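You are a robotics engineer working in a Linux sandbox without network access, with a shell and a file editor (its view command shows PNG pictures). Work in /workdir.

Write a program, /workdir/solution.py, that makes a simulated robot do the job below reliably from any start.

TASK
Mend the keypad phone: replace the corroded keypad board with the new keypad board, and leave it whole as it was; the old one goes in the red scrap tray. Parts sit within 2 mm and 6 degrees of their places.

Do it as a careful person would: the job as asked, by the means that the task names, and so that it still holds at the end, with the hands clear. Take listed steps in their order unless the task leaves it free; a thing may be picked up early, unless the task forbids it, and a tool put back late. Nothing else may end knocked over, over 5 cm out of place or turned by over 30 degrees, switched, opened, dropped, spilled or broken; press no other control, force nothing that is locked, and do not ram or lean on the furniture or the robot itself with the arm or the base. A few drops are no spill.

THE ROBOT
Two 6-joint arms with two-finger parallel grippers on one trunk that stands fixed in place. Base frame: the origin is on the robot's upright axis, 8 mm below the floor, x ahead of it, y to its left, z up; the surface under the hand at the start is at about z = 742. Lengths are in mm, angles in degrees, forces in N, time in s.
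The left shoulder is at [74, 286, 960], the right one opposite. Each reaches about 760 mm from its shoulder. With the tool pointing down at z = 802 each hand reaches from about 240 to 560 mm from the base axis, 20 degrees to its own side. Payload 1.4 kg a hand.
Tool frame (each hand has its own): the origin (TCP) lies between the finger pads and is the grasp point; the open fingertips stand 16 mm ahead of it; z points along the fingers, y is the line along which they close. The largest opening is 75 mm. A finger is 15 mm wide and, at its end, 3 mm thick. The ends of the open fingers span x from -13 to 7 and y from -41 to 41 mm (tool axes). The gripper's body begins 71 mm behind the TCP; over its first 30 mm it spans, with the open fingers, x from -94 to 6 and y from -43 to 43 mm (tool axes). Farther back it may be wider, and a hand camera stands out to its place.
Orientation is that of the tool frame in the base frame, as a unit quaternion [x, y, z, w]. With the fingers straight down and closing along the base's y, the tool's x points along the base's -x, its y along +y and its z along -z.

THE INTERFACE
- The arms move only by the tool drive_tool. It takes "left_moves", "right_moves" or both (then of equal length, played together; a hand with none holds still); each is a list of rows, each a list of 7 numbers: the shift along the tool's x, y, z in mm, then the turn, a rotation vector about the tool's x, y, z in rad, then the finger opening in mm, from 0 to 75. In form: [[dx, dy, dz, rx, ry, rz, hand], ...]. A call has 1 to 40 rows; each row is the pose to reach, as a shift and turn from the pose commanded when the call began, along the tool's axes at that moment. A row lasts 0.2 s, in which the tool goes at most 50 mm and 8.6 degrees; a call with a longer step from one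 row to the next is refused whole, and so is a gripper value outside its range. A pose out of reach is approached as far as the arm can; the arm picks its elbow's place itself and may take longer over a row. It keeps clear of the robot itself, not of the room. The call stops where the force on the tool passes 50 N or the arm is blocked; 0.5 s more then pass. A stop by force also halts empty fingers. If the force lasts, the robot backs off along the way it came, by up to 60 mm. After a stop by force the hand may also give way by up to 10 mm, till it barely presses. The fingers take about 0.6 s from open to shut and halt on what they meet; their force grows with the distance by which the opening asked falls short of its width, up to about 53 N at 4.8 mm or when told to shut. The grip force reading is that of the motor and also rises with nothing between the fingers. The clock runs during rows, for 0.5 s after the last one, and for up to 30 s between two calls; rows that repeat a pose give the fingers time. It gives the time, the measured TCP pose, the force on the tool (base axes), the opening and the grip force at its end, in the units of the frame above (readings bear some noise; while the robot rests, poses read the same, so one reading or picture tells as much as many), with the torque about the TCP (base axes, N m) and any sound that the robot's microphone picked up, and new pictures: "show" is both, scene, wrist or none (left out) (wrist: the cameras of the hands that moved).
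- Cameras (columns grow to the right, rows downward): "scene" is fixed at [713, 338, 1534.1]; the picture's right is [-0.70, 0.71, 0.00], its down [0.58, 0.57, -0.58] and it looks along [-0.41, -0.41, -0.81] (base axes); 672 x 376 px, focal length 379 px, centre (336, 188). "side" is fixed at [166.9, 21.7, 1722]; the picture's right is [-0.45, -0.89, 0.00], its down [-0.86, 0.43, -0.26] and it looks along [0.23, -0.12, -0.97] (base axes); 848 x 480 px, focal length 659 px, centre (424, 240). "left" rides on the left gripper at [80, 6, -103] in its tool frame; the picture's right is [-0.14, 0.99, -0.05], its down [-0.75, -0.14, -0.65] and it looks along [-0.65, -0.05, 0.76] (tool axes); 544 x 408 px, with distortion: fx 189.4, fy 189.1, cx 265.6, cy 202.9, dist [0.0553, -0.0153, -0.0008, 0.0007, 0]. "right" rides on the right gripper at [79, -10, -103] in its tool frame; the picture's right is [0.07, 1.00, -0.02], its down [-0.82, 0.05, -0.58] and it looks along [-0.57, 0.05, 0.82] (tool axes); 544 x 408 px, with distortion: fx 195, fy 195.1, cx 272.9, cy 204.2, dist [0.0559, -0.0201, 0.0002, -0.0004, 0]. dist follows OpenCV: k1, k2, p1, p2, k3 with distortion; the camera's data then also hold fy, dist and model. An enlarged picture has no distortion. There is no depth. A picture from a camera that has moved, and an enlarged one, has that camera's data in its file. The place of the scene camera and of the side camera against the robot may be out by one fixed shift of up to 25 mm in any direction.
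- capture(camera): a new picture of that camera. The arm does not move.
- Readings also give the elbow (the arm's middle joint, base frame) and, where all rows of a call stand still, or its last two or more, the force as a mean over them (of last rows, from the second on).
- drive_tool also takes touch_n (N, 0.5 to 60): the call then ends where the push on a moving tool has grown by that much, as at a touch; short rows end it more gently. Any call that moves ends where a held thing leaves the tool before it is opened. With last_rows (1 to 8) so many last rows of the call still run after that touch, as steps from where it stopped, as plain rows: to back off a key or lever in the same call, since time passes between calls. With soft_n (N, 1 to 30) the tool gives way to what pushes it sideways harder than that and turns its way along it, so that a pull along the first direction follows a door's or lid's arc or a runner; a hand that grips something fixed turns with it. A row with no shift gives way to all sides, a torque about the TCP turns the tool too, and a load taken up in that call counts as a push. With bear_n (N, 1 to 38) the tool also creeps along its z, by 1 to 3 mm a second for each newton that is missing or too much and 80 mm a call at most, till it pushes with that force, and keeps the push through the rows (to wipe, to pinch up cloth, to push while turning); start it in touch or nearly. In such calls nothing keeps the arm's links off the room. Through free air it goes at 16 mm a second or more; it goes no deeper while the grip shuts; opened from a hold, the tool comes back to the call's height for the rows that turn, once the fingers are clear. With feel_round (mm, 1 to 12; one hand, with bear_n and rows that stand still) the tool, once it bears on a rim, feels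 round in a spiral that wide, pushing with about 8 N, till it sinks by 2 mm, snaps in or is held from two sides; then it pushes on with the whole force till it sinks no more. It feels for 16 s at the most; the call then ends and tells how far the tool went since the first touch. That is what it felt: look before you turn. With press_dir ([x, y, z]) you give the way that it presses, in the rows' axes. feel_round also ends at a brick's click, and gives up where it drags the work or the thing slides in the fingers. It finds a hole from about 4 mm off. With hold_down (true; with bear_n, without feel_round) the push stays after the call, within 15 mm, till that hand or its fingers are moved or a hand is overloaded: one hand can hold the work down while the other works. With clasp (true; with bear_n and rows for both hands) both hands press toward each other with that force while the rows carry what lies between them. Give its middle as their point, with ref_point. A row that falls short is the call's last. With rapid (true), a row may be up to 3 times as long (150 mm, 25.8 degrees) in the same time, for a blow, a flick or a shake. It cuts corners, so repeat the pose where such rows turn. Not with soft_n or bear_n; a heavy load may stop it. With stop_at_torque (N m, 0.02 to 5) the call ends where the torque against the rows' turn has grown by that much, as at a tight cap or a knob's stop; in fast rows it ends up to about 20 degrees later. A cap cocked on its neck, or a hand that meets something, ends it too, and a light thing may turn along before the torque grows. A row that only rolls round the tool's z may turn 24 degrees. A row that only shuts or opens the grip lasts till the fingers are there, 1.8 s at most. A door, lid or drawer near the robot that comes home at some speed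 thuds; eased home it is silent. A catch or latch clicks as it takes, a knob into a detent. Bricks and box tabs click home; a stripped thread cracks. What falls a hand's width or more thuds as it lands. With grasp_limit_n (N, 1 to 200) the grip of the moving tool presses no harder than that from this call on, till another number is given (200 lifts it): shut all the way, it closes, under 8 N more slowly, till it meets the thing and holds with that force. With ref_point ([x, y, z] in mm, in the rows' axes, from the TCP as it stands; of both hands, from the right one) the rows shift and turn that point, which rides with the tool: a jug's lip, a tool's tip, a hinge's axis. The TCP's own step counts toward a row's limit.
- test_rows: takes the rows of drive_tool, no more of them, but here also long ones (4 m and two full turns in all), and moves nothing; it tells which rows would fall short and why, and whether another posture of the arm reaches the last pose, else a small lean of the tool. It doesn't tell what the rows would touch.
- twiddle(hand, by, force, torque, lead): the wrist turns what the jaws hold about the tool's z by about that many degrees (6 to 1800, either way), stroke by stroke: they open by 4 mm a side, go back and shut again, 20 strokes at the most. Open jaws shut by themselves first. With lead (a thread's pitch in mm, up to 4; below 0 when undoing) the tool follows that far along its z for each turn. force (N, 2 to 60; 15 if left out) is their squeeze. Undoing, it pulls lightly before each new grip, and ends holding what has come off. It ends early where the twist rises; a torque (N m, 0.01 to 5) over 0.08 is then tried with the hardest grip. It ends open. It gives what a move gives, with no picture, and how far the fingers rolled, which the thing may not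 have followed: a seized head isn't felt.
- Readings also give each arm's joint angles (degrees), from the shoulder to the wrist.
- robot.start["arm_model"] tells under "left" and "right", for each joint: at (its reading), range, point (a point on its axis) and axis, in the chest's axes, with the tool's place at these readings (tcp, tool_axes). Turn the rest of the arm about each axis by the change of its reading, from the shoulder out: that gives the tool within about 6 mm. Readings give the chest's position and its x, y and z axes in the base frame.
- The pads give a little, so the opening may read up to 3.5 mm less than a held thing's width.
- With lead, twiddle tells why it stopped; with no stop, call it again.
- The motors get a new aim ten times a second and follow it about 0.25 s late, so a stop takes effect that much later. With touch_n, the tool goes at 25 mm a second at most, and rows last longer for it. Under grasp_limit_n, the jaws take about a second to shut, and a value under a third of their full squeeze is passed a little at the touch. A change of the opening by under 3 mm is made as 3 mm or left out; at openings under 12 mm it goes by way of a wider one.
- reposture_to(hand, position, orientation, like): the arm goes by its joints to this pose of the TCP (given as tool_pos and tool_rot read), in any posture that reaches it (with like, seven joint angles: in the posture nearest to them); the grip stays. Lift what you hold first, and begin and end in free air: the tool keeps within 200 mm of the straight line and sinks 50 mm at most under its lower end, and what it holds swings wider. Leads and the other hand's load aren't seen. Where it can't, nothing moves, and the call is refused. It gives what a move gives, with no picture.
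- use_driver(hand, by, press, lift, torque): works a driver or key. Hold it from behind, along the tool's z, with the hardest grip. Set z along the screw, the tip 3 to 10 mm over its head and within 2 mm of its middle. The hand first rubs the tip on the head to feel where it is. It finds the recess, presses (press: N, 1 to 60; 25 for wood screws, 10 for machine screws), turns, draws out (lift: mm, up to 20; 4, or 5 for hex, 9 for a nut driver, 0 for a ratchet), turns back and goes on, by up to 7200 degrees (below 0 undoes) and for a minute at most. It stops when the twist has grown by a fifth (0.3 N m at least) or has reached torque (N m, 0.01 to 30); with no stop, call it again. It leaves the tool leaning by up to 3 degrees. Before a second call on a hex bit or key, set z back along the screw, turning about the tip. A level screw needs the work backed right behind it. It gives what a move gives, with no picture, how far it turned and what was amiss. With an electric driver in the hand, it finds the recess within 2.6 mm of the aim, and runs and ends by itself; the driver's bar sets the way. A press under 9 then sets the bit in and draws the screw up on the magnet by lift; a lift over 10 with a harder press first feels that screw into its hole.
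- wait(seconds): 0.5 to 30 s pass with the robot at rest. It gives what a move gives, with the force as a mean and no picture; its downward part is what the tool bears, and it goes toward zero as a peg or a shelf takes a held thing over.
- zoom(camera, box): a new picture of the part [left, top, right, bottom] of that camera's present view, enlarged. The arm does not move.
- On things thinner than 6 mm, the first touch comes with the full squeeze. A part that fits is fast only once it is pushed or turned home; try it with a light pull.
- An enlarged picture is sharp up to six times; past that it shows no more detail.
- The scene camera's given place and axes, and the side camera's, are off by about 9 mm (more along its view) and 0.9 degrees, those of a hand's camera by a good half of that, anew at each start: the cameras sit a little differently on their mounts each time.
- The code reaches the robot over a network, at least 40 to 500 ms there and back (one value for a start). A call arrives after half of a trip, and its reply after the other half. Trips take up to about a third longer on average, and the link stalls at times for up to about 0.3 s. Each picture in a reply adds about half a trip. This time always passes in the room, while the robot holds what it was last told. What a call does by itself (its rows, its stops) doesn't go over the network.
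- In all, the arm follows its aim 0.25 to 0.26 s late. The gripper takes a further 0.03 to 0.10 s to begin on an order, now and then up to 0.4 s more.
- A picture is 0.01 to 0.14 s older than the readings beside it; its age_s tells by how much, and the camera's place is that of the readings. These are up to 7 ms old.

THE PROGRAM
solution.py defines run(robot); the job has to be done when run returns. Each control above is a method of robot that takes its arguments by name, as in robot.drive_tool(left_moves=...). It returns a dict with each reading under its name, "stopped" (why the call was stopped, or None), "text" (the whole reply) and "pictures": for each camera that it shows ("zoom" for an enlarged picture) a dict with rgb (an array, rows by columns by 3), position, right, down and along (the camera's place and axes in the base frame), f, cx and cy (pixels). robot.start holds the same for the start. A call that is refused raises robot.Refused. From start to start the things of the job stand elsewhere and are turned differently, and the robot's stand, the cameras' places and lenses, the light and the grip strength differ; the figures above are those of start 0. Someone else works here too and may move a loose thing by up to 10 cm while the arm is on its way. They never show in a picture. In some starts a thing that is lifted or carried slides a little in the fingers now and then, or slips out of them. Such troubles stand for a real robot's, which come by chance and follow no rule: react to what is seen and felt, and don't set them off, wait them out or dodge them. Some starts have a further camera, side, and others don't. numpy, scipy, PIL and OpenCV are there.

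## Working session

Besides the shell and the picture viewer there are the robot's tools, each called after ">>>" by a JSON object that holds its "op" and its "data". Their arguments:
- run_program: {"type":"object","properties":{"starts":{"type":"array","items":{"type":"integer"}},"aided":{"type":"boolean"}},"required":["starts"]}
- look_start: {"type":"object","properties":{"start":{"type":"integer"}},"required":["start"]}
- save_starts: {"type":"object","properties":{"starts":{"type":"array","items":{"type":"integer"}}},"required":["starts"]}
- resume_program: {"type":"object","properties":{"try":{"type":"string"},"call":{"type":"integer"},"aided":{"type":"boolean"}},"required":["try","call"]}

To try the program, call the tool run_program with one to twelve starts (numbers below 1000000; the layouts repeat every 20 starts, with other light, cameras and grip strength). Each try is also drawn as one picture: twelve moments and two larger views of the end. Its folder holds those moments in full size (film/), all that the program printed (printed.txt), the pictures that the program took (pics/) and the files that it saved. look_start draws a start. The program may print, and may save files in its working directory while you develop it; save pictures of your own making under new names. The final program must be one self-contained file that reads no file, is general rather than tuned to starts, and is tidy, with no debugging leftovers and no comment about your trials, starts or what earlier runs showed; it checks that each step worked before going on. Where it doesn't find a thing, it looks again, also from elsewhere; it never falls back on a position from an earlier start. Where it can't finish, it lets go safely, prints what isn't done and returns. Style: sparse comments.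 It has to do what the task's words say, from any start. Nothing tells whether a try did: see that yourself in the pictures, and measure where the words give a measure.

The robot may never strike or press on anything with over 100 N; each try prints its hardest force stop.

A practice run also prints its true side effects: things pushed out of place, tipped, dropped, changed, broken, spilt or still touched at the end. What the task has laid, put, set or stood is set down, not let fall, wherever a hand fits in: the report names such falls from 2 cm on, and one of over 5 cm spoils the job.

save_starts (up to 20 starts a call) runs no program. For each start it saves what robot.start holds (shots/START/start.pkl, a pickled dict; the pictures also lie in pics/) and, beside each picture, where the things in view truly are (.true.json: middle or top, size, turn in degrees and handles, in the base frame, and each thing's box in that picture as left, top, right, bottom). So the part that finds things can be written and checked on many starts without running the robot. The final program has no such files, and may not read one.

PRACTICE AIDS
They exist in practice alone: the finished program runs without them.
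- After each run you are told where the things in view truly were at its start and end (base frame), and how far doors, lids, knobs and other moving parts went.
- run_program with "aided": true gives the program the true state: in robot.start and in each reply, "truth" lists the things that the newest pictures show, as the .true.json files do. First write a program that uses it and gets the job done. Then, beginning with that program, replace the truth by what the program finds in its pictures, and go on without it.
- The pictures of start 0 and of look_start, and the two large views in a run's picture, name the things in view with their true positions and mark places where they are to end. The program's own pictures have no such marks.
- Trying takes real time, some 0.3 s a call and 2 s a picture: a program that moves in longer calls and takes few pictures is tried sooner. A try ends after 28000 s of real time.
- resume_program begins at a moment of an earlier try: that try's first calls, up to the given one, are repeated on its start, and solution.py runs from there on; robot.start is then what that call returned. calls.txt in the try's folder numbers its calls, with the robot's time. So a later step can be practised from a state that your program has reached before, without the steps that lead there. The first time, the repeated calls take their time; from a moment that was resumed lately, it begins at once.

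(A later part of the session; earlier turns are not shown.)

View /workdir/runs/055_start84/film.png

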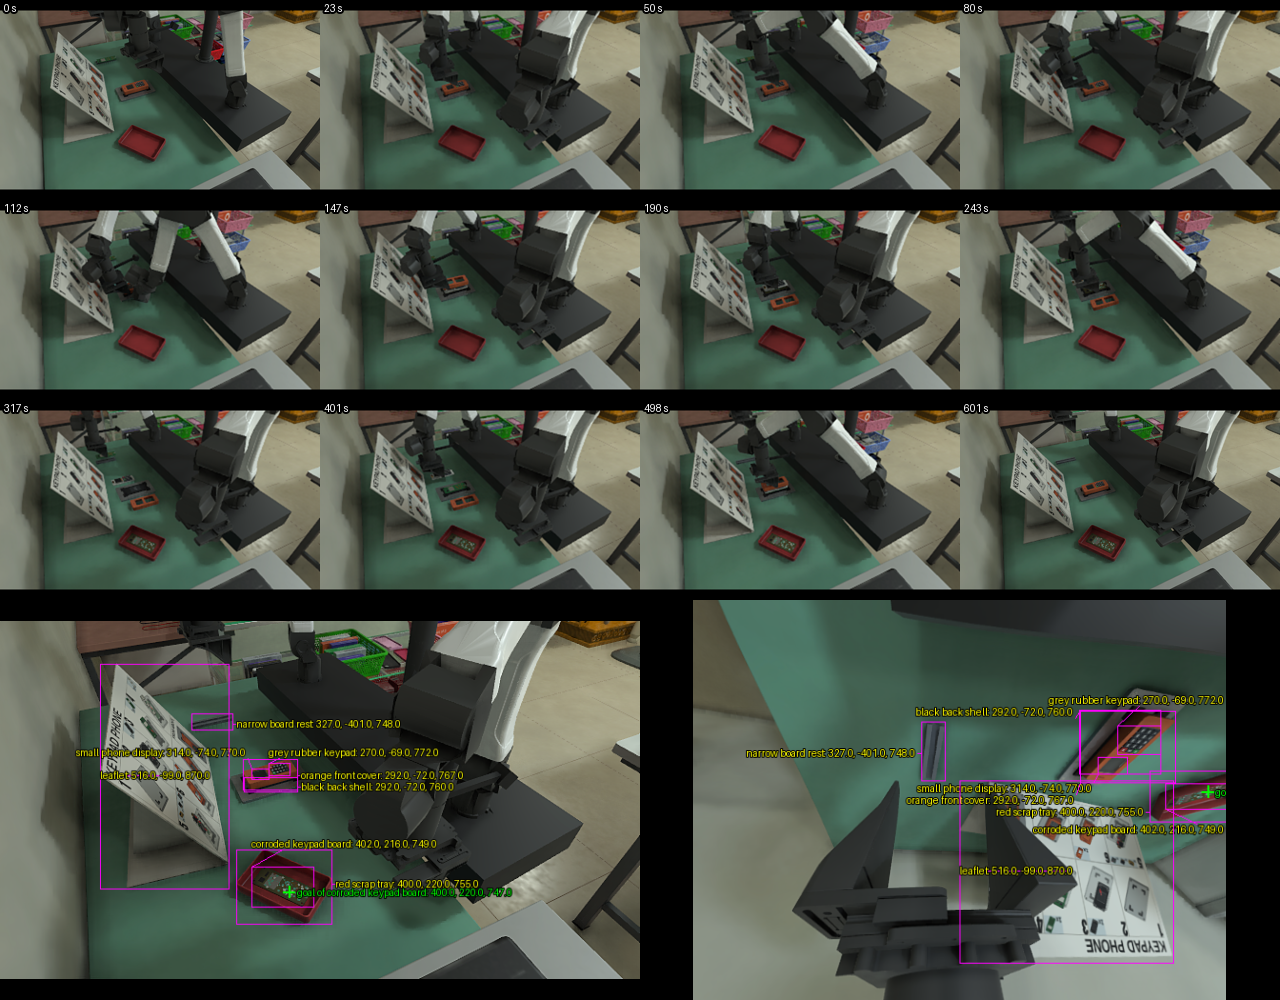

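```bash
cd /workdir && ls runs/055_start84 runs/055_start84/film && ls runs/055_start84/pics | wc -l && grep -n -i "left the tool\|thud\|stopped" runs/055_start8*/calls.txt | cut -c1-300; head -5 runs/055_start84/calls.txt | cut -c1-300
```

```text
runs/055_start84:
calls.txt
film
film.png
pics
printed.txt
solution.py

runs/055_start84/film:
00_0s.png
01_23s.png
02_50s.png
03_80s.png
04_112s.png
05_147s.png
06_190s.png
07_243s.png
08_317s.png
09_401s.png
10_498s.png
11_601s.png
186
1 3.9 s drive_tool
2 6.7 s drive_tool
3 6.9 s capture
4 10.5 s drive_tool
5 11.6 s wait
```

```bash
cd /workdir && sed -n 700,1060p solution.py
```

```text
        hand.go(*way, target, step=18 if hand.held else 30, settle=settle)

    def carry_height(self, part):
        return self.table + (45 if part in (self.cover, *self.frame.riders) else 35)

    def drawn_back(self, T, x=40):
        if self.holder.pose is None:
            return T
        return pose(-max(0, self.local(T)[0] - x) * self.holder.pose[:3, 0]) @ T

    def clear_of_leaflet(self, tool):
        x, y, z = apply(inv(self.holder.pose) @ tool, np.vstack([HAND_HULL, WRIST - (45, 0, 0)])).T
        return np.all((x < 115 + 0.58 * z) | (np.abs(y) > 260))

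    def lookout(self, hand, place, height=170):
        """Takes the hand to where it overlooks a place, if it can."""
        if self.holder.pose is None:
            T = flat(270, place[1, 3], self.table + 200)
        else:
            T = self.drawn_back(flat(*place[:2, 3], self.table + height, yaw_of(self.holder.pose)))
        T[:2, 3] = np.clip(T[:2, 3], (255, -480), (480, 480))
        lean = next((lean for lean in LEANS if hand.reaches(T @ grasp_pose(0, lean))), None)
        if lean is not None:
            hand.opening = 75
            self.travel(hand, T @ grasp_pose(0, lean))
            hand.note(self.robot.wait(seconds=0.5))
        return lean is not None

    # -------- looking

    def picture(self, hand, things, margin):
        points = np.vstack([apply(T, corners(thing.lo - (margin, margin, 0), thing.hi + (margin, margin, 0))) for thing, T in things])
        return hand.masked(hand.zoom(points))

    def measure(self, hand, pic, thing, guess, reach):
        def to_camera(T):
            return scaled(inv(hand.camera) @ T, 1 / self.scale)

        def boxes(T):
            along = T @ inv(to_camera(guess))
            return [(B if p is hand.held else along @ B, p.lo - 1, p.hi + (1, 1, 7 if p.riders else 0)) for p, B in above]

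        above = [(p, to_camera(p.pose)) for p in self.parts
                 if p is not thing and p.pose is not None and (thing in (self.holder, self.tray) or p is hand.held)]
        T, quality = fit(pic, thing.with_riders(), to_camera(guess), reach, boxes)
        if thing.riders:
            T, outline = fit(pic, thing.shape, T, 0, lambda T: boxes(T) + [(T @ r.seat, r.lo, r.hi) for r in thing.riders])
            quality = 0.75 * outline + 0.25 * quality
        T = hand.camera @ scaled(T, self.scale)
        return self.grounded(hand, thing, T) if thing in (self.tray, *self.frame.riders) else T, quality

    def grounded(self, hand, thing, T):
        """A thing whose picture doesn't tell its distance lies on the first top that the line of sight meets."""
        def at(level):
            return levelled(pose(ray * (level - T[2, 3]) / ray[2]) @ T) if abs(T[2, 3] - level) < 40 else T

        ray = T[:3, 3] - hand.camera[:3, 3]
        if thing is hand.held:
            return at(thing.pose[2, 3])
        for base in (self.frame, self.holder) if thing in self.frame.riders else ():
            place = at(base.pose[2, 3] + base.size[2])
            if base.covers(place[:3, 3]):
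                return place
        return at(self.table)

    def locate(self, hand, pic, thing, reaches):
        """The pose of a thing that is near where it was thought to be, or None."""
        likely = []
        for reach in reaches:
            T, quality = self.measure(hand, pic, thing, thing.pose, reach)
            jump = np.abs(gap(thing.pose, T)).max()
            if quality > SURE + max(jump - 6, 0) / 120:
                return T
            if quality > 0.35 and jump < 3:
                likely.append(T)
        return likely[0] if likely else None

    def track(self, hand, pic, thing, reaches=(4, 14)):
        T = self.locate(hand, pic, thing, reaches)
        thing.lost = T is None
        if not thing.lost:
            thing.pose = T
        return not thing.lost

    def look(self, hand, thing=None, anchoring=True):
        """One picture for what the hand holds, the hand's own place over the holder, and one more thing."""
        if hand.held:
            hand.held.pose = hand.tool @ hand.grip
        at_holder = anchoring and apart(hand.tool, self.holder.pose) < 80
        subjects = [t for t in (hand.held, self.holder if at_holder else None, thing) if t]
        pic = self.last_picture = self.picture(hand, [(t, t.pose) for t in subjects], 5 if at_holder else 14)
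        if hand.held:
            if not self.track(hand, pic, hand.held) and hand.held is not self.keypad:  # a grip squashes its keys
                raise Trouble(f"the {hand.held.name} isn't seen in the hand")
            hand.grip = inv(hand.tool) @ hand.held.pose
        if at_holder:
            self.anchor(hand, pic)
        return thing is None or self.track(hand, pic, thing)

    def anchor(self, hand, pic, landmark=None):
        landmark = landmark or self.holder
        T = self.locate(hand, pic, landmark, (4, 25, 12))
        if T is None:
            raise Trouble(f"the {landmark.name} isn't seen")
        hand.anchor(landmark.pose @ inv(T) @ hand.tool)
        if hand.held:
            hand.held.pose = hand.tool @ hand.grip

    def on_bench(self, T):
        """False for the drawings on the leaflet and the like."""
        if not self.sightings:
            return tilt_of(T) < 20 and abs(T[2, 3] - self.table - 10) < 45
        x, y, z = self.local(T)
        return tilt_of(T) < 45 and -28 < z < 40 and (x < 135 or abs(y) > 170)

    def plausible(self, pic, thing, T):
        if thing in (self.old, self.new) and looks_corroded(pic, T) != (thing is self.old):
            return False
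        if thing is self.earpiece and not shows_grille(pic, T) or thing is self.frame and not shows_window(pic, T):
            return False
        return self.on_bench(T) and (thing is not self.tray or apart(T, self.holder.pose) > 80)

    def guesses(self, hand, thing, closely):
        """Pictures, each with poses to try: on patches of the thing's colour, then round where it was lost."""
        self.views.append(hand.wide_view())
        heading = yaw_of(thing.pose if thing is self.frame else hand.tool @ DOWN)
        for blob in filter(self.on_bench, blobs(self.views[-1], thing, self.table)):
            poses = [blob @ flat(yaw=yaw) for yaw in range(0, 360, 90 if thing in self.frame.riders else 180)]
            if thing in (self.tray, self.frame):
                poses = [T for T in poses if abs(wrap(yaw_of(T) - heading)) <= 90]
            yield self.picture(hand, [(thing, blob)], 25), poses
        if closely:
            last = flat(*thing.pose[:2, 3], self.table + 12, yaw_of(thing.pose))
            shifts = product((0, -20, 20, -40, 40), range(-60, 61, 20), (0, -18, 18), (0, -22, 22))
            poses = [last @ flat(x, y, 0, yaw) @ pose(turn=(roll, 0, 0)) for x, y, yaw, roll in shifts]
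            yield self.picture(hand, [(thing, last)], 60), poses

    def spot(self, hand, thing, closely=False):
        """Looks for a thing in the whole of the hand's view."""
        best, found = SURE, None
        for pic, poses in self.guesses(hand, thing, closely):
            for guess in poses:
                T, quality = self.measure(hand, pic, thing, guess, 14)
                if quality > 0.45:
                    T, quality = self.measure(hand, pic, thing, T, 4)
                if quality > best and self.plausible(pic, thing, T):
                    best, found = quality, T
            if best > 0.78:
                break
        if found is not None:
            thing.pose, thing.lost = found, False
        return found is not None

    def search(self, thing):
        def places():
            row = flat(350) if self.holder.pose is None else self.holder.pose
            last = row if thing.pose is None else thing.pose
            if thing.pose is not None:
                yield last
            for camera in ("scene", "side"):
                if camera in self.robot.start["pictures"]:
                    yield from blobs(Picture(self.robot.capture(camera=camera)["pictures"][camera]), thing, self.table)[:2]
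            yield from sorted((row @ flat(x, y) for x in (30, -70) for y in range(-360, 361, 120)), key=lambda T: apart(T, last))

        for place in places():
            hand = self.nearer_first(place)[0]
            if self.lookout(hand, place) and self.spot(hand, thing, place is thing.pose and thing is not self.tray):
                return
        raise Trouble(f"the {thing.name} isn't found")

    def bare_table(self):
        """A test of points for having had the table's colour when they were last seen."""
        cell, xs, ys = 5, np.arange(-250, 120, 5), np.arange(-520, 520, 5)
        points = apply(self.holder.pose, grid(xs, ys, [-PLATE])).reshape(len(ys), len(xs), 3)
        beside = (np.abs(xs) < 70) & (np.abs(np.abs(ys) - 200) < 130)[:, None]
        bare = np.zeros(beside.shape, bool)
        for view in self.views[-12:]:
            colour, shown = view.colours(points)
            colour = colour[..., :3]
            if (shown & beside).sum() > 400:
                bare[shown] = np.ptp(colour[shown] - np.median(colour[shown & beside], axis=0), axis=1) < 0.2

        def test(P):
            i, j = np.rint((apply(inv(self.holder.pose), P)[:, :2] - (xs[0], ys[0])) / cell).astype(int).T
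            return bare[j, i].mean() > 0.95

        return test

    def spots(self, part, near, yaws=(0,)):
        """Places where the part and the fingers round it would meet only the table, the nearest first."""
        bare = self.bare_table()
        places = [self.holder.pose @ flat(x, y, -PLATE) for x in range(-140, 31, 15) for y in range(-405, 406, 15)]
        for place, yaw in product(sorted(places, key=lambda T: apart(T, near)), yaws):
            P = apply(place @ flat(yaw=yaw), part.outline(ROOM))
            if bare(P) and not any(thing.covers(P, 8) for thing in self.besides(part)):
                yield place @ flat(yaw=yaw)

    # -------- first survey

    def upright(self, hand):
        """The smallest lean at which the hand can work on the phone, or None."""
        return next((a for a in LEANS if all(hand.reaches(self.holder.pose @ grasp_pose(z, a)) for z in (0, 60))), None)

    def touch_plate(self, hand, lean):
        """The scale of the phone follows from a picture taken with the fingertips on the holder's plate.
        An arm that sticks short of the plate gives too small a scale, so the largest counts."""
        for depth in (7, 11, 15, 19):
            if hand.go(self.holder.pose @ grasp_pose(-depth, lean), step=8, settle=True, touching=True) > 5.5:
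                break
        self.look(hand)
        tips = apply(inv(self.holder.pose) @ hand.tool, FINGERTIP + [(0, y, 0) for y in (-39, 39)])
        eye = self.local(hand.camera)[2]
        scale = self.scale * (eye - tips[:, 2].min()) / eye
        if not 0.88 < scale < 1.12:
            raise Trouble("the holder's plate isn't felt where it is seen")
        self.touches.append(scale)
        self.scale = max(self.touches)
        self.anchor(hand, self.last_picture)

    def remember(self, hand):
        self.sightings.append((hand, hand.q, scaled(inv(hand.camera) @ self.holder.pose, 1 / self.scale)))

    def reconcile(self):
        """The holder's pose and the joint offsets that agree best with all sightings."""
        def misfit(x):
            out = [x[4:] / np.radians(2.5)]
            for hand, q, seen in self.sightings:
                tool = hand.chain.forward(q + x[4:].reshape(2, 6)[self.hands.index(hand)])[0]
                out.append(gap(flat(*x[:4]), tool @ hand.eye @ scaled(seen, self.scale)) / (2, 2, 2, 0.7, 0.7, 0.7))
            return np.concatenate(out)

        x = least_squares(misfit, np.r_[self.holder.pose[:3, 3], yaw_of(self.holder.pose), np.zeros(12)], x_scale="jac").x
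        self.holder.pose, self.table = flat(*x[:4]), x[2] - PLATE
        self.cover.pose = self.seat(self.cover)
        for hand, offsets in zip(self.hands, x[4:].reshape(2, 6)):
            hand.offsets = offsets

    def calibrate(self, hand):
        for x, y in ((-20, 130), (-20, 200), (-60, 40), (-60, 280)):
            if self.lookout(hand, self.holder.pose @ flat(x, y * hand.side)) and hand.calibrate_eye() and self.spot(hand, self.cover):
                break
        else:
            raise Trouble(f"the {hand.name} camera doesn't show the fingers and the phone")
        self.holder.pose = self.cover.pose @ inv(self.cover.seat)
        self.remember(hand)
        self.reconcile()
        lean = self.upright(hand)
        if lean is not None:
            self.travel(hand, self.holder.pose @ grasp_pose(55, lean), settle=True)
            self.anchor(hand, self.picture(hand, [(self.cover, self.cover.pose)], 30), self.cover)
            self.look(hand)
            self.remember(hand)
            hand.go(self.holder.pose @ grasp_pose(40, lean), settle=True)
            self.touch_plate(hand, lean)
            self.remember(hand)
            hand.go(self.holder.pose @ grasp_pose(55, lean))
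            self.reconcile()

    def survey(self):
        self.sightings, self.touches = [], []
        for hand in self.hands:
            hand.offsets = np.zeros(6)
            self.park(hand)
        self.search(self.cover)
        self.holder.pose = levelled(self.cover.pose) @ inv(self.cover.seat)
        first, second = self.nearer_first(self.holder.pose)
        self.calibrate(first)
        self.calibrate(second)
        self.views = []
        for hand in (second, first):
            thing = self.tray if hand.side > 0 else self.new
            if not (self.lookout(hand, self.holder.pose @ flat(-40, 220 * hand.side)) and self.spot(hand, thing)):
                self.search(thing)
        self.rest.pose = levelled(self.new.pose)
        for part in (self.frame, self.old):
            part.pose = self.seat(part)


# ---------------------------------------------------------------- the repair

# Ways for both hands to be at the phone with 1 to 2 cm between them: the lean of the hand that
# pulls the cover, then the direction, lean and roll of the hand that holds the phone down.
STANCES = ((0, 60, 55, 100), (0, 62, 48, 121), (-6, 68, 44, 128), (-12, 68, 40, 121), (10, 60, 58, 100), (10, 62, 52, 114),
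           (-12, 74, 42, 135), (-12, 83, 44, 142), (20, 56, 60, 98), (-12, 88, 44, 149))
HOLD_DOWN = np.array([2.5, 0, -14])  # N


class Repair(Bench):

    # -------- planning

    def serves(self, part, place, hand, lean, flip):
        tools = [as_lying(place) @ grasp_pose(part.tip + z, lean, flip) for z in (40, -5)]
        in_view = (tools[0] @ hand.eye)[0, 3] > SHELF[0]
        return in_view and (lean >= 30 or self.clear_of_leaflet(tools[1])) and all(map(hand.reaches, tools))

    def grasps(self, part, place):
        options = product(LEANS, self.nearer_first(place), (0, 180))
        return [(hand, lean, flip) for lean, hand, flip in options if self.serves(part, place, hand, lean, flip)]

    def route(self, part, goals):
        """A grasp, and either a goal or a spot from which the part can be taken anew, turned or by the other hand."""
        takes = self.grasps(part, part.pose)
        for grasp, goal in product(takes, goals):
            if self.serves(part, goal, *grasp):
                return grasp, goal, True
        gives = [grasp for goal in goals for grasp in self.grasps(part, goal)]
        between = flat(*(part.pose[:2, 3] + goals[0][:2, 3]) / 2)
        for n in (2, 8):
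            for spot in self.spots(part, between, (0, 180, 90, -90, 60, -120, 120, -60) if takes and gives else ()):
                grasp = next((g for g in takes[:n] if self.serves(part, spot, *g)), None)
                if grasp and any(all(self.serves(part, spot @ flat(yaw=yaw), *g) for yaw in (-6, 6)) for g in gives[:n]):
                    return grasp, spot, False
        raise Trouble(f"no way is found to carry the {part.name}")

    # -------- taking

    def hover(self, hand, part, tool):
        """Brings the tool to a pose that is given in the part's axes."""
        for _ in range(4):
            self.travel(hand, as_lying(part.pose) @ tool, settle=True)
            if not self.look(hand, part):
                raise Trouble(f"the {part.name} isn't where it was")
            target = as_lying(part.pose) @ tool
            if apart(hand.tool, target) < 3 and abs(gap(hand.tool, target)[5]) < 3:
                break

    def straddle(self, hand, part, grasp):
        """Brings the open fingers down on both sides of the part, closer to it where room is short."""
        def target(above=0.0):
            return as_lying(part.pose) @ raised(grasp, above)

        if part in self.frame.riders:
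            on_table = not self.frame.covers(part.pose[:3, 3])
        else:
            on_table = part is not self.cover and not self.is_seated(part)
        sink = (part.misses + max(part.tip + 1.3, 0)) * on_table
        for play in (20, 6) if tilt_of(part.pose) < 6 and not self.obstacle(part) else (6,):
            hand.opening = min(75, part.size[1] + 20)
            self.hover(hand, part, raised(grasp, part.size[2] - part.tip + 22))
            hand.opening = min(hand.opening, part.size[1] * self.scale + play)
            halt = 6 if play > 6 else part.size[2] - part.tip + 4
            hand.go(target(halt), step=8, settle=True)
            if not self.look(hand, part) or apart(hand.tool, target(halt)) > 6:
                raise Trouble(f"the {part.name} isn't where it was")
            for _ in range(3):
                hand.go(target(halt), target(-sink), step=8, settle=True, shake=play == 6, touching=on_table)
                short, halt = hand.tool[2, 3] - target()[2, 3], 0
                if on_table or abs(short) < 0.8:
                    break
            if part.tip + short < part.size[2] + (2 if play == 6 else -0.7):
                return
            hand.go(target(short + 15), step=8)
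        raise Trouble(f"the fingers don't get down beside the {part.name}")

    def obstacle(self, part):
        """What has to be slid away before the fingers have room: the part itself, a neighbour, or None."""
        body, fingers = (apply(part.pose, part.outline(margin)) for margin in ((0, 0), (12 - part.hi[0], 12)))
        near = [thing for thing in self.besides(part) if thing.covers(fingers)]
        if part in self.frame.riders and self.frame.covers(part.pose[:3, 3]):
            return None
```

```bash
cd /workdir && sed -n 1060,1419p solution.py
```

```text
            return None
        if near and tilt_of(part.pose) < 6 and not any(thing.covers(body, -7) for thing in self.besides(part)):
            return part
        if near and part.misses > 1 and not self.is_seated(part) and not self.rest.covers(part.pose[:3, 3], -30):
            return next((thing for thing in near if thing in self.parts and not (thing.lost or self.is_seated(thing))), part)
        return None

    def ways_out(self, part):
        """Shifts along the table that free a part, the best first. From the tray's rim the way leads into the tray."""
        def crowding(shift):
            return sum(thing.covers(room + shift * k) for thing in self.besides(part) for k in (0.5, 1)) + 0.3 * np.linalg.norm(shift)

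        if self.tray.covers(part.pose[:3, 3]):
            return [(self.tray.pose - part.pose)[:3, 3] * (0.7, 0.7, 0)]
        room = apply(part.pose, part.outline((4, 24)))
        return sorted(grid(range(-55, 56, 10), range(-55, 56, 10), [0]), key=crowding)

    def slide(self, part):
        """Draws a part along with the fingertips on its top, or in the cover's window."""
        for shift, (hand, lean, flip) in product(self.ways_out(part), self.grasps(part, part.pose)[:8]):
            stroke = pose(shift + 12 * shift / np.linalg.norm(shift))  # the soft arm trails its command
            if self.serves(part, stroke @ part.pose, hand, lean, flip):
                break
        else:
            raise Trouble(f"no way is found to free the {part.name}")
        x, z = {self.cover: (-19, 2), self.frame: (0, 10)}.get(part, (0, 0))
        touch = flat(x) @ grasp_pose(part.size[2] + z, lean, flip)
        hand.opening = 75
        self.hover(hand, part, grasp_pose(42, lean, flip))
        hand.fingers(20)
        pressed = as_lying(part.pose) @ raised(touch, -7)
        hand.go(pressed, stroke @ pressed, step=3, touching=True)
        part.pose, part.lost = hand.tool @ inv(touch), True
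        hand.go(hand.tool, raised(hand.tool, 25), step=8, settle=True)
        self.look(hand, part)

    def fits_grip(self, hand, part, play):
        squash = 6 if part is self.keypad else 0
        return -play - squash <= hand.width + 0.5 - part.size[1] * self.scale <= play

    def pinch(self, hand, part):
        hand.fingers(0, grasp_limit_n=part.squeeze)
        if not self.fits_grip(hand, part, 2):
            raise Trouble(f"the grip on the {part.name} is {hand.width:.1f} mm wide")
        hand.held, hand.grip = part, inv(hand.tool) @ part.pose

    def pick(self, part, hand, lean, flip):
        try:
            self.straddle(hand, part, grasp_pose(part.tip, lean, flip))
            self.pinch(hand, part)
        except Trouble:
            part.misses += 1
            raise
        part.misses = 0
        self.lift(hand)

    def lift(self, hand):
        """Raises what the hand holds until it is seen at carrying height."""
        part = hand.held
        part.pose = hand.tool @ hand.grip
        inside = self.seat(part)[2, 3] + part.entry - part.pose[2, 3]
        if inside > 0 and apart(part.pose, self.seat(part)) < 10:
            hand.go(raised(hand.tool, inside), step=1.5, shake=True, touching=True)
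        for _ in range(3):
            hand.go(raised(hand.tool, max(0, self.carry_height(part) - (hand.tool @ hand.grip)[2, 3])), step=8, settle=True)
            self.look(hand, anchoring=False)
            if part.pose[2, 3] > self.carry_height(part) - 3:
                return
        raise Trouble(f"the {part.name} doesn't rise")

    # -------- putting

    def release(self, hand):
        part, hand.held = hand.held, None
        if part:
            part.pose = hand.tool @ hand.grip
        hand.fingers(hand.width + 12)
        start = hand.tool
        hand.go(raised(start, max(self.table + 70 - start[2, 3], 10)), step=10, settle=True)
        if part and not self.look(hand, part):
            raise Trouble(f"the {part.name} isn't seen where it was put")

    def set_down(self, hand, goal):
        """Lowers what the hand holds until the arm is borne up, and lets go."""
        target = goal @ inv(hand.grip)
        for depth in (2, 6, 10, 14, 18, 22):
            short = hand.go(raised(target, -depth), step=5, settle=True, touching=True)
            if short > 2.5:
                break
        if not 2.5 < short < 16:
            raise Trouble(f"the {hand.held.name} doesn't come to rest at the height expected")
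        hand.go(raised(target, short - depth - 1), touching=True, settle=True)
        self.release(hand)

    def put_on_table(self, hand, goal):
        self.travel(hand, raised(goal, 18) @ inv(hand.grip), settle=True)
        self.look(hand)
        self.set_down(hand, goal)

    def aside(self, part, side=0, turns=(0,)):
        """Free spots for a part, first those on the robot's side of the lane along which things are carried."""
        near = self.holder.pose @ flat(-95, self.local(part.pose)[1] + 5 * side)
        near[0, 3] = max(near[0, 3], SHELF[0] + 112)
        return self.spots(part, near, yaw_of(inv(self.holder.pose) @ part.pose) + np.array(turns))

    def put_aside(self, hand, _=None):
        part = hand.held
        part.pose = hand.tool @ hand.grip
        for reserve, turns in ((18, (0,)), (3, (0, 45, -45, 90, -90))):
            for spot in self.aside(part, hand.side, turns):
                tools = (flat(x, 0, z) @ spot @ inv(hand.grip) for x in (-reserve, reserve) for z in (-8, 40))
                if all(map(hand.reaches, tools)) and self.grasps(part, spot):
                    self.put_on_table(hand, spot)
                    return
        raise Trouble(f"there is no room for the {part.name} on the table")

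    def tray_places(self):
        return [raised(self.tray.pose, 3.5) @ flat(yaw=flip) for flip in (0, 180)]

    def put_in_tray(self, hand, goal):
        part = hand.held
        for _ in range(4):
            self.travel(hand, flat(-30, 0, 38) @ goal @ inv(hand.grip), settle=True)
            if not self.look(hand, self.tray) and not self.spot(hand, self.tray):
                raise Trouble("the tray isn't where it was")
            goal = min(self.tray_places(), key=lambda T: abs(wrap(yaw_of(T) - yaw_of(part.pose))))
            if part.off(goal)[0] < 45:
                hand.go(raised(goal, 32) @ inv(hand.grip), step=10, settle=True)
                self.set_down(hand, goal)
                return
        raise Trouble("the hand doesn't get over the tray")

    def put_in_phone(self, hand, goal, entry=None):
        part = hand.held
        entry = entry or part.entry
        self.travel(hand, raised(goal, entry + 4) @ inv(hand.grip), settle=True)
        for _ in range(4):
            self.look(hand)
            for _ in range(5):
                hand.go(raised(goal, entry - 2) @ inv(hand.grip), settle=True)
                self.look(hand)
                if part.off(goal)[0] < 0.8:
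                    break
            hand.go(raised(goal, -1) @ inv(hand.grip), step=1.2, shake=True, touching=True)
            self.look(hand)
            if self.is_seated(part):
                self.release(hand)
                return
            hand.go(raised(goal, entry + 2) @ inv(hand.grip), step=2, shake=True)
        raise Trouble(f"the {part.name} doesn't go into its place")

    # -------- the cover's snap fit

    def stance(self):
        for reserve, (lean, direction, slant, roll), hand in product((15, 4, -8, -25), STANCES, self.nearer_first(self.holder.pose)):
            helper = self.other(hand)
            grasp = flat(40 * self.scale) @ grasp_pose(self.cover.tip, lean)
            thumb = (self.holder.pose @ flat(-28, 0, 25, -direction * helper.side) @ pose(turn=(0, -slant, 0))
                     @ flat(yaw=roll * helper.side) @ DOWN @ flat(z=-FINGERTIP[2]))
            if (all(hand.reaches(raised(self.seat(self.cover) @ grasp, z)) for z in (0, 35)) and helper.reaches(self.over(helper, thumb))
                    and helper.reaches(thumb) and helper.reaches(flat(-reserve) @ thumb, HOLD_DOWN)):
                return hand, grasp, thumb
        hand, lean, _ = self.route(self.cover, [self.cover.pose])[0]
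        return hand, grasp_pose(self.cover.tip, lean), None

    def over(self, helper, thumb):
        return pose(self.holder.pose[:3, :3] @ (-4, 22 * helper.side, 26)) @ thumb

    @contextmanager
    def held_down(self, helper, thumb):
        """The other hand keeps the phone in its holder, through the cover's keypad window."""
        beside = self.holder.pose @ flat(-10, 170 * helper.side) @ grasp_pose(115, 10)
        over = self.over(helper, thumb)
        helper.opening = 0
        try:
            helper.go(beside, over, settle=True)
            self.anchor(helper, self.picture(helper, [(self.holder, self.holder.pose)], 10))
            helper.go(raised(thumb, 8), step=10, settle=True)
            if apart(helper.tool, thumb) > 6:
                raise Trouble("the other hand doesn't get over the phone")
            helper.go(raised(thumb, -1), step=4, touching=True)
            helper.bear(HOLD_DOWN * next((k for k in (1, 0.8, 0.6, 0.4) if helper.reaches(helper.tool, HOLD_DOWN * k)), 0.2))
            yield
        finally:
            with suppress(Trouble):
                helper.bear(0)
            helper.go(raised(helper.tool, 10), over, beside)
            helper.opening = 75
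            self.park(helper)

    def keys_came_along(self, hand):
        lift = self.cover.pose[2, 3] - self.seat(self.cover)[2, 3]
        guess = raised(self.cover.pose @ inv(self.seat(self.cover)) @ self.seat(self.keypad), -lift / 2)
        T, quality = fit(self.last_picture, np.array(call_keys_shape()), scaled(inv(hand.camera) @ guess, 1 / self.scale), 6,
                         slack=(10, 10, 20, 0.5, 0.5, 3))
        return quality > 0.3 and (hand.camera @ scaled(T, self.scale))[2, 3] > guess[2, 3]

    def pull_cover(self):
        """Rocks the cover off the back shell, which may sit looser in the holder than the cover does on it."""
        hand, grasp, thumb = self.stance()
        self.straddle(hand, self.cover, grasp)
        hand.fingers(self.cover.size[1] + 8)
        with nullcontext() if thumb is None else self.held_down(self.other(hand), thumb):
            self.pinch(hand, self.cover)
            seat, grasp = self.cover.pose, inv(hand.grip)
            for pull in range(6, 70, 4):
                hand.go(*(seat @ pose((0, 0, pull), (roll, 0, 0)) @ grasp for roll in (2.5, 2.5, -2.5, -2.5, 0)), step=6, touching=True)
                if (hand.tool @ hand.grip)[2, 3] > seat[2, 3] + 3:
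                    break
            hand.go(raised(seat, 6) @ grasp, step=4, touching=True)
        for _ in range(2):
            hand.go(raised(seat, 10) @ inv(hand.grip), step=2, shake=True, touching=True)
            self.look(hand)
            if self.cover.pose[2, 3] > seat[2, 3] + 6:
                break
        else:
            hand.go(hand.tool, settle=True, touching=True)
            self.release(hand)
            raise Trouble("the cover doesn't come loose")
        if self.keys_came_along(hand):
            self.put_in_phone(hand, self.seat(self.cover), 9)
            self.press_cover()
            raise Trouble("the phone came out with its cover")
        self.lift(hand)
        return hand

    def press_cover(self):
        """Presses on the cover's rim until it sits as low as it does when snapped home."""
        hand = self.nearer_first(self.holder.pose)[0]
        seat = self.seat(self.cover)
        top = seat @ flat(4) @ grasp_pose(self.cover.size[2] * self.scale, self.upright(hand) or 0)
        for force in (16, 26, 36, 42, 42):
            hand.opening = 40 * self.scale
            self.travel(hand, raised(top, 8), settle=True)
            self.look(hand, self.cover)
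            hand.go(raised(top, 3), settle=True)
            hand.go(raised(top, -2), step=3, settle=True, touching=True)
            hand.bear((0, 0, -force))
            hand.bear(0)
            hand.go(raised(top, 12), step=6, settle=True)
            hand.fingers(75)
            if self.look(hand, self.cover) and self.is_seated(self.cover) and gap(seat, self.cover.pose)[2] < 0.55:
                return
        raise Trouble("the cover doesn't snap home")

    # -------- the steps

    def is_seated(self, part):
        sideways, height = part.off(self.seat(part))
        return sideways < (2.2 if part in self.parts else 2.8) and height < (4 if part is self.cover else 2.7)

    def is_aside(self, part):
        return tilt_of(part.pose) < 4 and not any(thing.covers(apply(part.pose, part.outline()), 5) for thing in self.besides(part))

    def is_scrapped(self, part):
        outline = apply(inv(self.tray.pose) @ part.pose, corners(part.lo, part.hi))
        return np.all(np.abs(outline[:, :2]) < self.tray.hi[:2] + 3) and tilt_of(part.pose) < 9 and outline[:, 2].mean() < 17

    def move(self, part, done, goals, put):
        obstacle = None
        while True:
            for thing in (part, self.tray):
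                if thing.lost:
                    self.search(thing)
            if done(part):
                return
            self.moves_left -= 1
            if self.moves_left < 0:
                raise Trouble(f"the {part.name} doesn't get to its place")
            obstacle = None if obstacle else self.obstacle(part)  # a grasp is tried after each slide
            if obstacle:
                self.slide(obstacle)
                part.misses, part.lost = 0, True
            elif part is self.cover and self.is_seated(part):
                self.put_aside(self.pull_cover())
            else:
                grasp, goal, direct = self.route(part, goals())
                self.pick(part, *grasp)
                (put if direct else self.put_on_table)(grasp[0], goal)

    def take_off(self, part):
        self.move(part, self.is_aside, lambda: list(islice(self.aside(part), 20)) or [part.pose], self.put_aside)

    def scrap(self, part):
        self.tray.lost = True
        self.move(part, self.is_scrapped, self.tray_places, self.put_in_tray)

    def install(self, part):
        self.move(part, self.is_seated, lambda: [self.seat(part)], self.put_in_phone)

    def check_riders(self):
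        """The keypad, the display and the earpiece lie loose on the frame."""
        for _ in range(3):
            hand, lean, _ = self.route(self.frame, [self.frame.pose])[0]
            hand.opening = 75
            self.hover(hand, self.frame, grasp_pose(35, lean))
            for rider in self.frame.riders:
                if rider.pose is None or self.is_seated(rider):
                    rider.pose = self.seat(rider)
                    self.look(hand, rider)
            astray = [rider for rider in self.frame.riders if rider.lost or not self.is_seated(rider)]
            if not astray:
                break
            for rider in astray:
                self.install(rider)

    def empty_hands(self):
        """Sets down whatever is still held."""
        for hand in self.hands:
            hand.note(self.robot.wait(seconds=0.5))
            part = hand.held
            if hand.load.any():
                hand.bear(0)
            if part and not self.fits_grip(hand, part, 4):
                part.pose, part.lost, hand.held = hand.tool @ hand.grip, True, None
            elif part:
                with suppress(Trouble):
                    self.put_aside(hand)
            if hand.held:
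                with suppress(Trouble):
                    hand.go(raised(hand.tool, self.table - (hand.tool @ hand.grip)[2, 3]), step=4, touching=True)
            if hand.opening == 0:
                with suppress(Trouble):
                    self.release(hand)

    def attempt(self, step, *parts):
        self.moves_left = 14
        for tries_left in reversed(range(9)):
            try:
                return step(*parts)
            except (Trouble, self.robot.Refused, np.linalg.LinAlgError) as trouble:
                print(f"Snag: {trouble}.")
                self.empty_hands()
                if not tries_left or self.moves_left < 0:
                    raise Trouble from trouble

    def mend(self):
        steps = [("finding the things", self.survey),
                 ("taking the cover off", self.take_off, self.cover),
                 ("taking the frame out", self.take_off, self.frame),
                 ("putting the corroded board in the tray", self.scrap, self.old),
                 ("fitting the new board", self.install, self.new),
                 ("putting the frame back", self.install, self.frame),
                 ("having the small parts in their places", self.check_riders),
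                 ("putting the cover back", self.install, self.cover),
                 ("pressing the cover home", self.press_cover)]
        try:
            while steps:
                self.attempt(*steps[0][1:])
                steps.pop(0)
            print("The phone is mended and the corroded board is in the scrap tray.")
        except Trouble:
            print("Not done: " + ", ".join(step[0] for step in steps) + ".")
        for hand in self.hands:
            with suppress(Trouble):
                self.park(hand)


def run(robot):
    Repair(robot).mend()
```

```bash
cd /workdir && for s in 84 86 87; do echo "== $s"; awk '{if($4=="wait" && prev=="wait") print "double wait at call", $1, $2; prev=$4}' runs/055_start$s/calls.txt; done; ls runs/055_start84/pics | grep png | head -100 | tr '\n' ' '; cat mont.py; cat runs/055_start84/pics/$(ls runs/055_start84/pics | grep json | sed -n 20p)
```

```text
== 84
double wait at call 133 325.0
== 86
== 87
000_left.png 000_right.png 000_scene.png 000_side.png 004_scene.png 007_right.png 008_zoom.png 010_zoom.png 011_zoom.png 014_zoom.png 015_right.png 016_zoom.png 019_zoom.png 020_zoom.png 024_zoom.png 030_zoom.png 032_left.png 033_zoom.png 034_zoom.png 037_zoom.png 038_zoom.png 042_zoom.png 047_left.png 048_zoom.png 049_zoom.png 054_right.png 055_zoom.png 058_zoom.png 060_zoom.png 067_zoom.png 086_zoom.png 090_zoom.png 092_zoom.png 099_zoom.png 101_zoom.png 104_zoom.png 110_zoom.png 112_zoom.png 119_zoom.png 123_left.png 124_zoom.png 127_zoom.png 129_zoom.png 131_zoom.png 137_zoom.png 140_zoom.png 148_zoom.png 152_zoom.png 154_zoom.png 156_zoom.png 161_zoom.png 169_right.png 170_zoom.png 171_zoom.png 174_zoom.png 176_zoom.png 182_zoom.png 184_zoom.png 186_zoom.png 188_zoom.png 192_zoom.png 194_zoom.png 196_zoom.png 201_zoom.png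 203_zoom.png 205_zoom.png 207_zoom.png 209_zoom.png 213_zoom.png 215_zoom.png 216_zoom.png 217_zoom.png 218_zoom.png 221_zoom.png 224_zoom.png 226_zoom.png 228_zoom.png 230_zoom.png 235_zoom.png 237_zoom.png 239_zoom.png 241_zoom.png 243_zoom.png 245_zoom.png 248_zoom.png 250_zoom.png 253_zoom.png 256_zoom.png 264_zoom.png 266_zoom.png 274_zoom.png 276_zoom.png 284_zoom.png import sys, numpy as np, cv2
def mont(files,cols,out,w=None):
    ims=[cv2.imread(f) if isinstance(f,str) else f for f in files]
    w=w or ims[0].shape[1]
    ims=[cv2.resize(i,(w,int(round(i.shape[0]*w/i.shape[1]))),interpolation=cv2.INTER_AREA if w<i.shape[1] else cv2.INTER_CUBIC) for i in ims]
    h=max(i.shape[0] for i in ims)
    rows=(len(ims)+cols-1)//cols
    M=np.zeros((rows*h,cols*w,3),np.uint8)
    for k,i in enumerate(ims):
        M[k//cols*h:k//cols*h+i.shape[0],k%cols*w:k%cols*w+w]=i
        if isinstance(files[k],str): cv2.putText(M,files[k][-34:],(k%cols*w+3,k//cols*h+12),0,0.4,(0,255,255),1)
    cv2.imwrite(out,M)
if __name__=='__main__':
    mont(sys.argv[4:],int(sys.argv[2]),sys.argv[1],int(sys.argv[3]))
{"position": [201.0, -64.7, 921.2], "right": [0.3184, 0.9476, 0.0269], "down": [0.7344, -0.2646, 0.625], "along": [0.5994, -0.1792, -0.7801], "f": 327.2, "cx": 307.7, "cy": 313.9, "age_s": 0.119}
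```

```bash
cd /workdir && sed -n 120,145p runs/055_start84/calls.txt; P=runs/055_start84/pics; python mont.py /tmp/m84.jpg 4 400 $P/140_zoom.png $P/148_zoom.png $P/152_zoom.png $P/154_zoom.png $P/156_zoom.png $P/161_zoom.png $P/169_right.png $P/170_zoom.png $P/171_zoom.png $P/174_zoom.png $P/176_zoom.png $P/182_zoom.png
```

```text
120 291.7 s drive_tool
121 297.1 s drive_tool
122 297.3 s zoom
123 301.4 s drive_tool
124 301.5 s zoom
125 305.9 s drive_tool
126 306.0 s zoom
127 310.2 s drive_tool
128 312.7 s drive_tool
129 317.1 s drive_tool
130 317.3 s zoom
131 322.7 s drive_tool
132 323.8 s wait
133 325.0 s wait
134 326.3 s drive_tool
135 330.3 s drive_tool
136 331.8 s drive_tool
137 332.9 s wait
138 333.1 s capture
139 333.3 s zoom
140 333.7 s zoom
141 338.6 s drive_tool
142 338.8 s zoom
143 343.2 s drive_tool
144 343.4 s zoom
145 347.6 s drive_tool
```

View /tmp/m84.jpg

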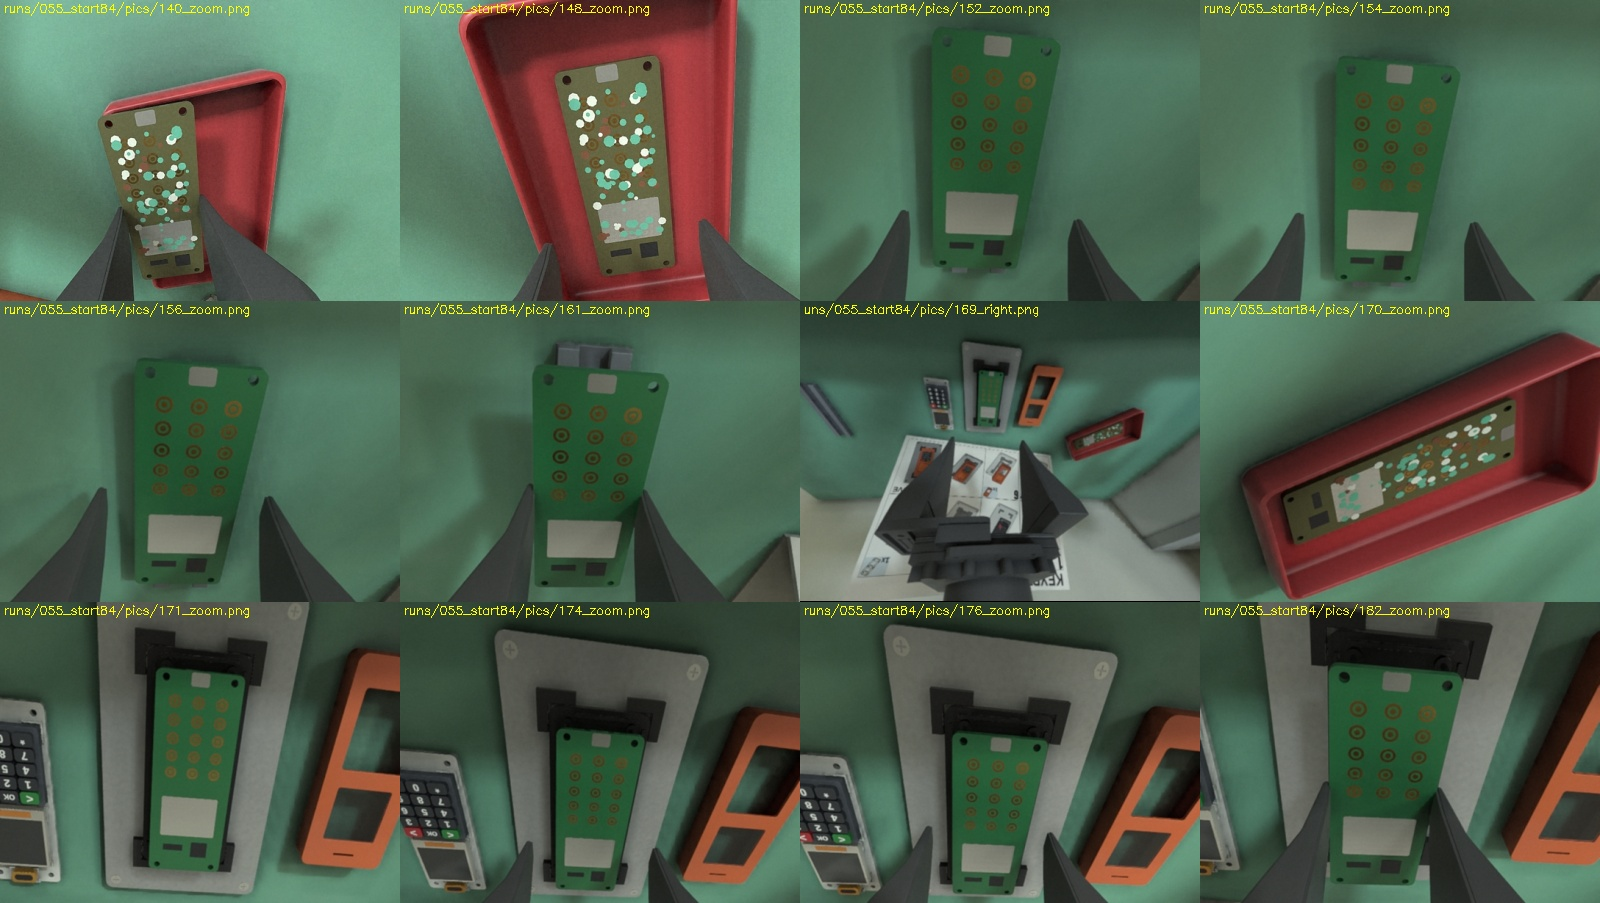

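```bash
cd /workdir && md5sum solution.py && for s in 86 87; do echo "== $s"; cat runs/055_start$s/printed.txt; ls runs/055_start$s/pics | grep png | sed 's/.png//' | tr '\n' ' '; echo; done
```

```text
087353b8b8a13aa130b0482d60b181dd  solution.py
== 86
Snag: the grip on the corroded board is 49.1 mm wide.
The phone is mended and the corroded board is in the scrap tray.
000_left 000_right 000_scene 000_side 004_scene 008_right 009_zoom 012_zoom 013_right 014_zoom 017_zoom 018_zoom 022_zoom 028_zoom 029_left 031_zoom 034_zoom 035_zoom 039_zoom 044_left 045_zoom 046_zoom 051_right 052_zoom 055_zoom 057_zoom 064_zoom 085_zoom 089_zoom 092_zoom 098_zoom 101_zoom 103_zoom 109_zoom 112_zoom 118_zoom 122_left 123_zoom 126_zoom 128_zoom 130_zoom 143_left 144_zoom 147_zoom 149_zoom 156_zoom 159_zoom 167_zoom 171_zoom 173_zoom 175_zoom 180_zoom 182_zoom 189_zoom 192_zoom 195_zoom 197_zoom 201_zoom 204_zoom 206_zoom 208_zoom 210_zoom 212_zoom 214_zoom 217_zoom 220_zoom 222_zoom 224_zoom 229_zoom 231_zoom 233_zoom 235_zoom 238_zoom 241_zoom 242_zoom 243_zoom 244_zoom 247_zoom 249_zoom 254_zoom 256_zoom 258_zoom 260_zoom 262_zoom 264_zoom 267_zoom 270_zoom 273_zoom 281_zoom 
== 87
Snag: the tray isn't where it was.
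The phone is mended and the corroded board is in the scrap tray.
000_left 000_right 000_scene 000_side 004_scene 007_right 008_zoom 012_zoom 013_right 014_zoom 017_zoom 018_zoom 023_zoom 030_zoom 031_left 032_zoom 035_zoom 036_zoom 040_zoom 045_left 046_zoom 047_zoom 052_right 053_zoom 056_zoom 058_zoom 065_zoom 081_zoom 085_zoom 088_zoom 094_zoom 097_zoom 099_zoom 105_zoom 108_zoom 114_zoom 118_left 119_zoom 122_zoom 124_zoom 126_zoom 132_zoom 135_zoom 137_zoom 138_left 139_zoom 143_zoom 150_zoom 154_left 155_zoom 157_zoom 160_zoom 164_zoom 167_zoom 176_zoom 181_zoom 183_zoom 187_zoom 191_zoom 193_zoom 195_zoom 197_zoom 199_zoom 203_zoom 205_zoom 207_zoom 212_zoom 214_zoom 216_zoom 218_zoom 221_zoom 224_zoom 226_zoom 227_zoom 228_zoom 229_zoom 231_zoom 233_zoom 238_zoom 240_zoom 242_zoom 244_zoom 246_zoom 249_zoom 251_zoom 253_zoom 256_zoom 258_zoom 266_zoom 268_zoom 276_zoom 
```

```bash
cd /workdir && P=runs/055_start86/pics; Q=runs/055_start87/pics; python mont.py /tmp/m86.jpg 4 400 $P/128_zoom.png $P/130_zoom.png $P/143_left.png $P/147_zoom.png $Q/119_zoom.png $Q/135_zoom.png $Q/137_zoom.png $Q/138_left.png $Q/139_zoom.png $Q/150_zoom.png $Q/167_zoom.png $Q/176_zoom.png
```

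```text
(no output)
```

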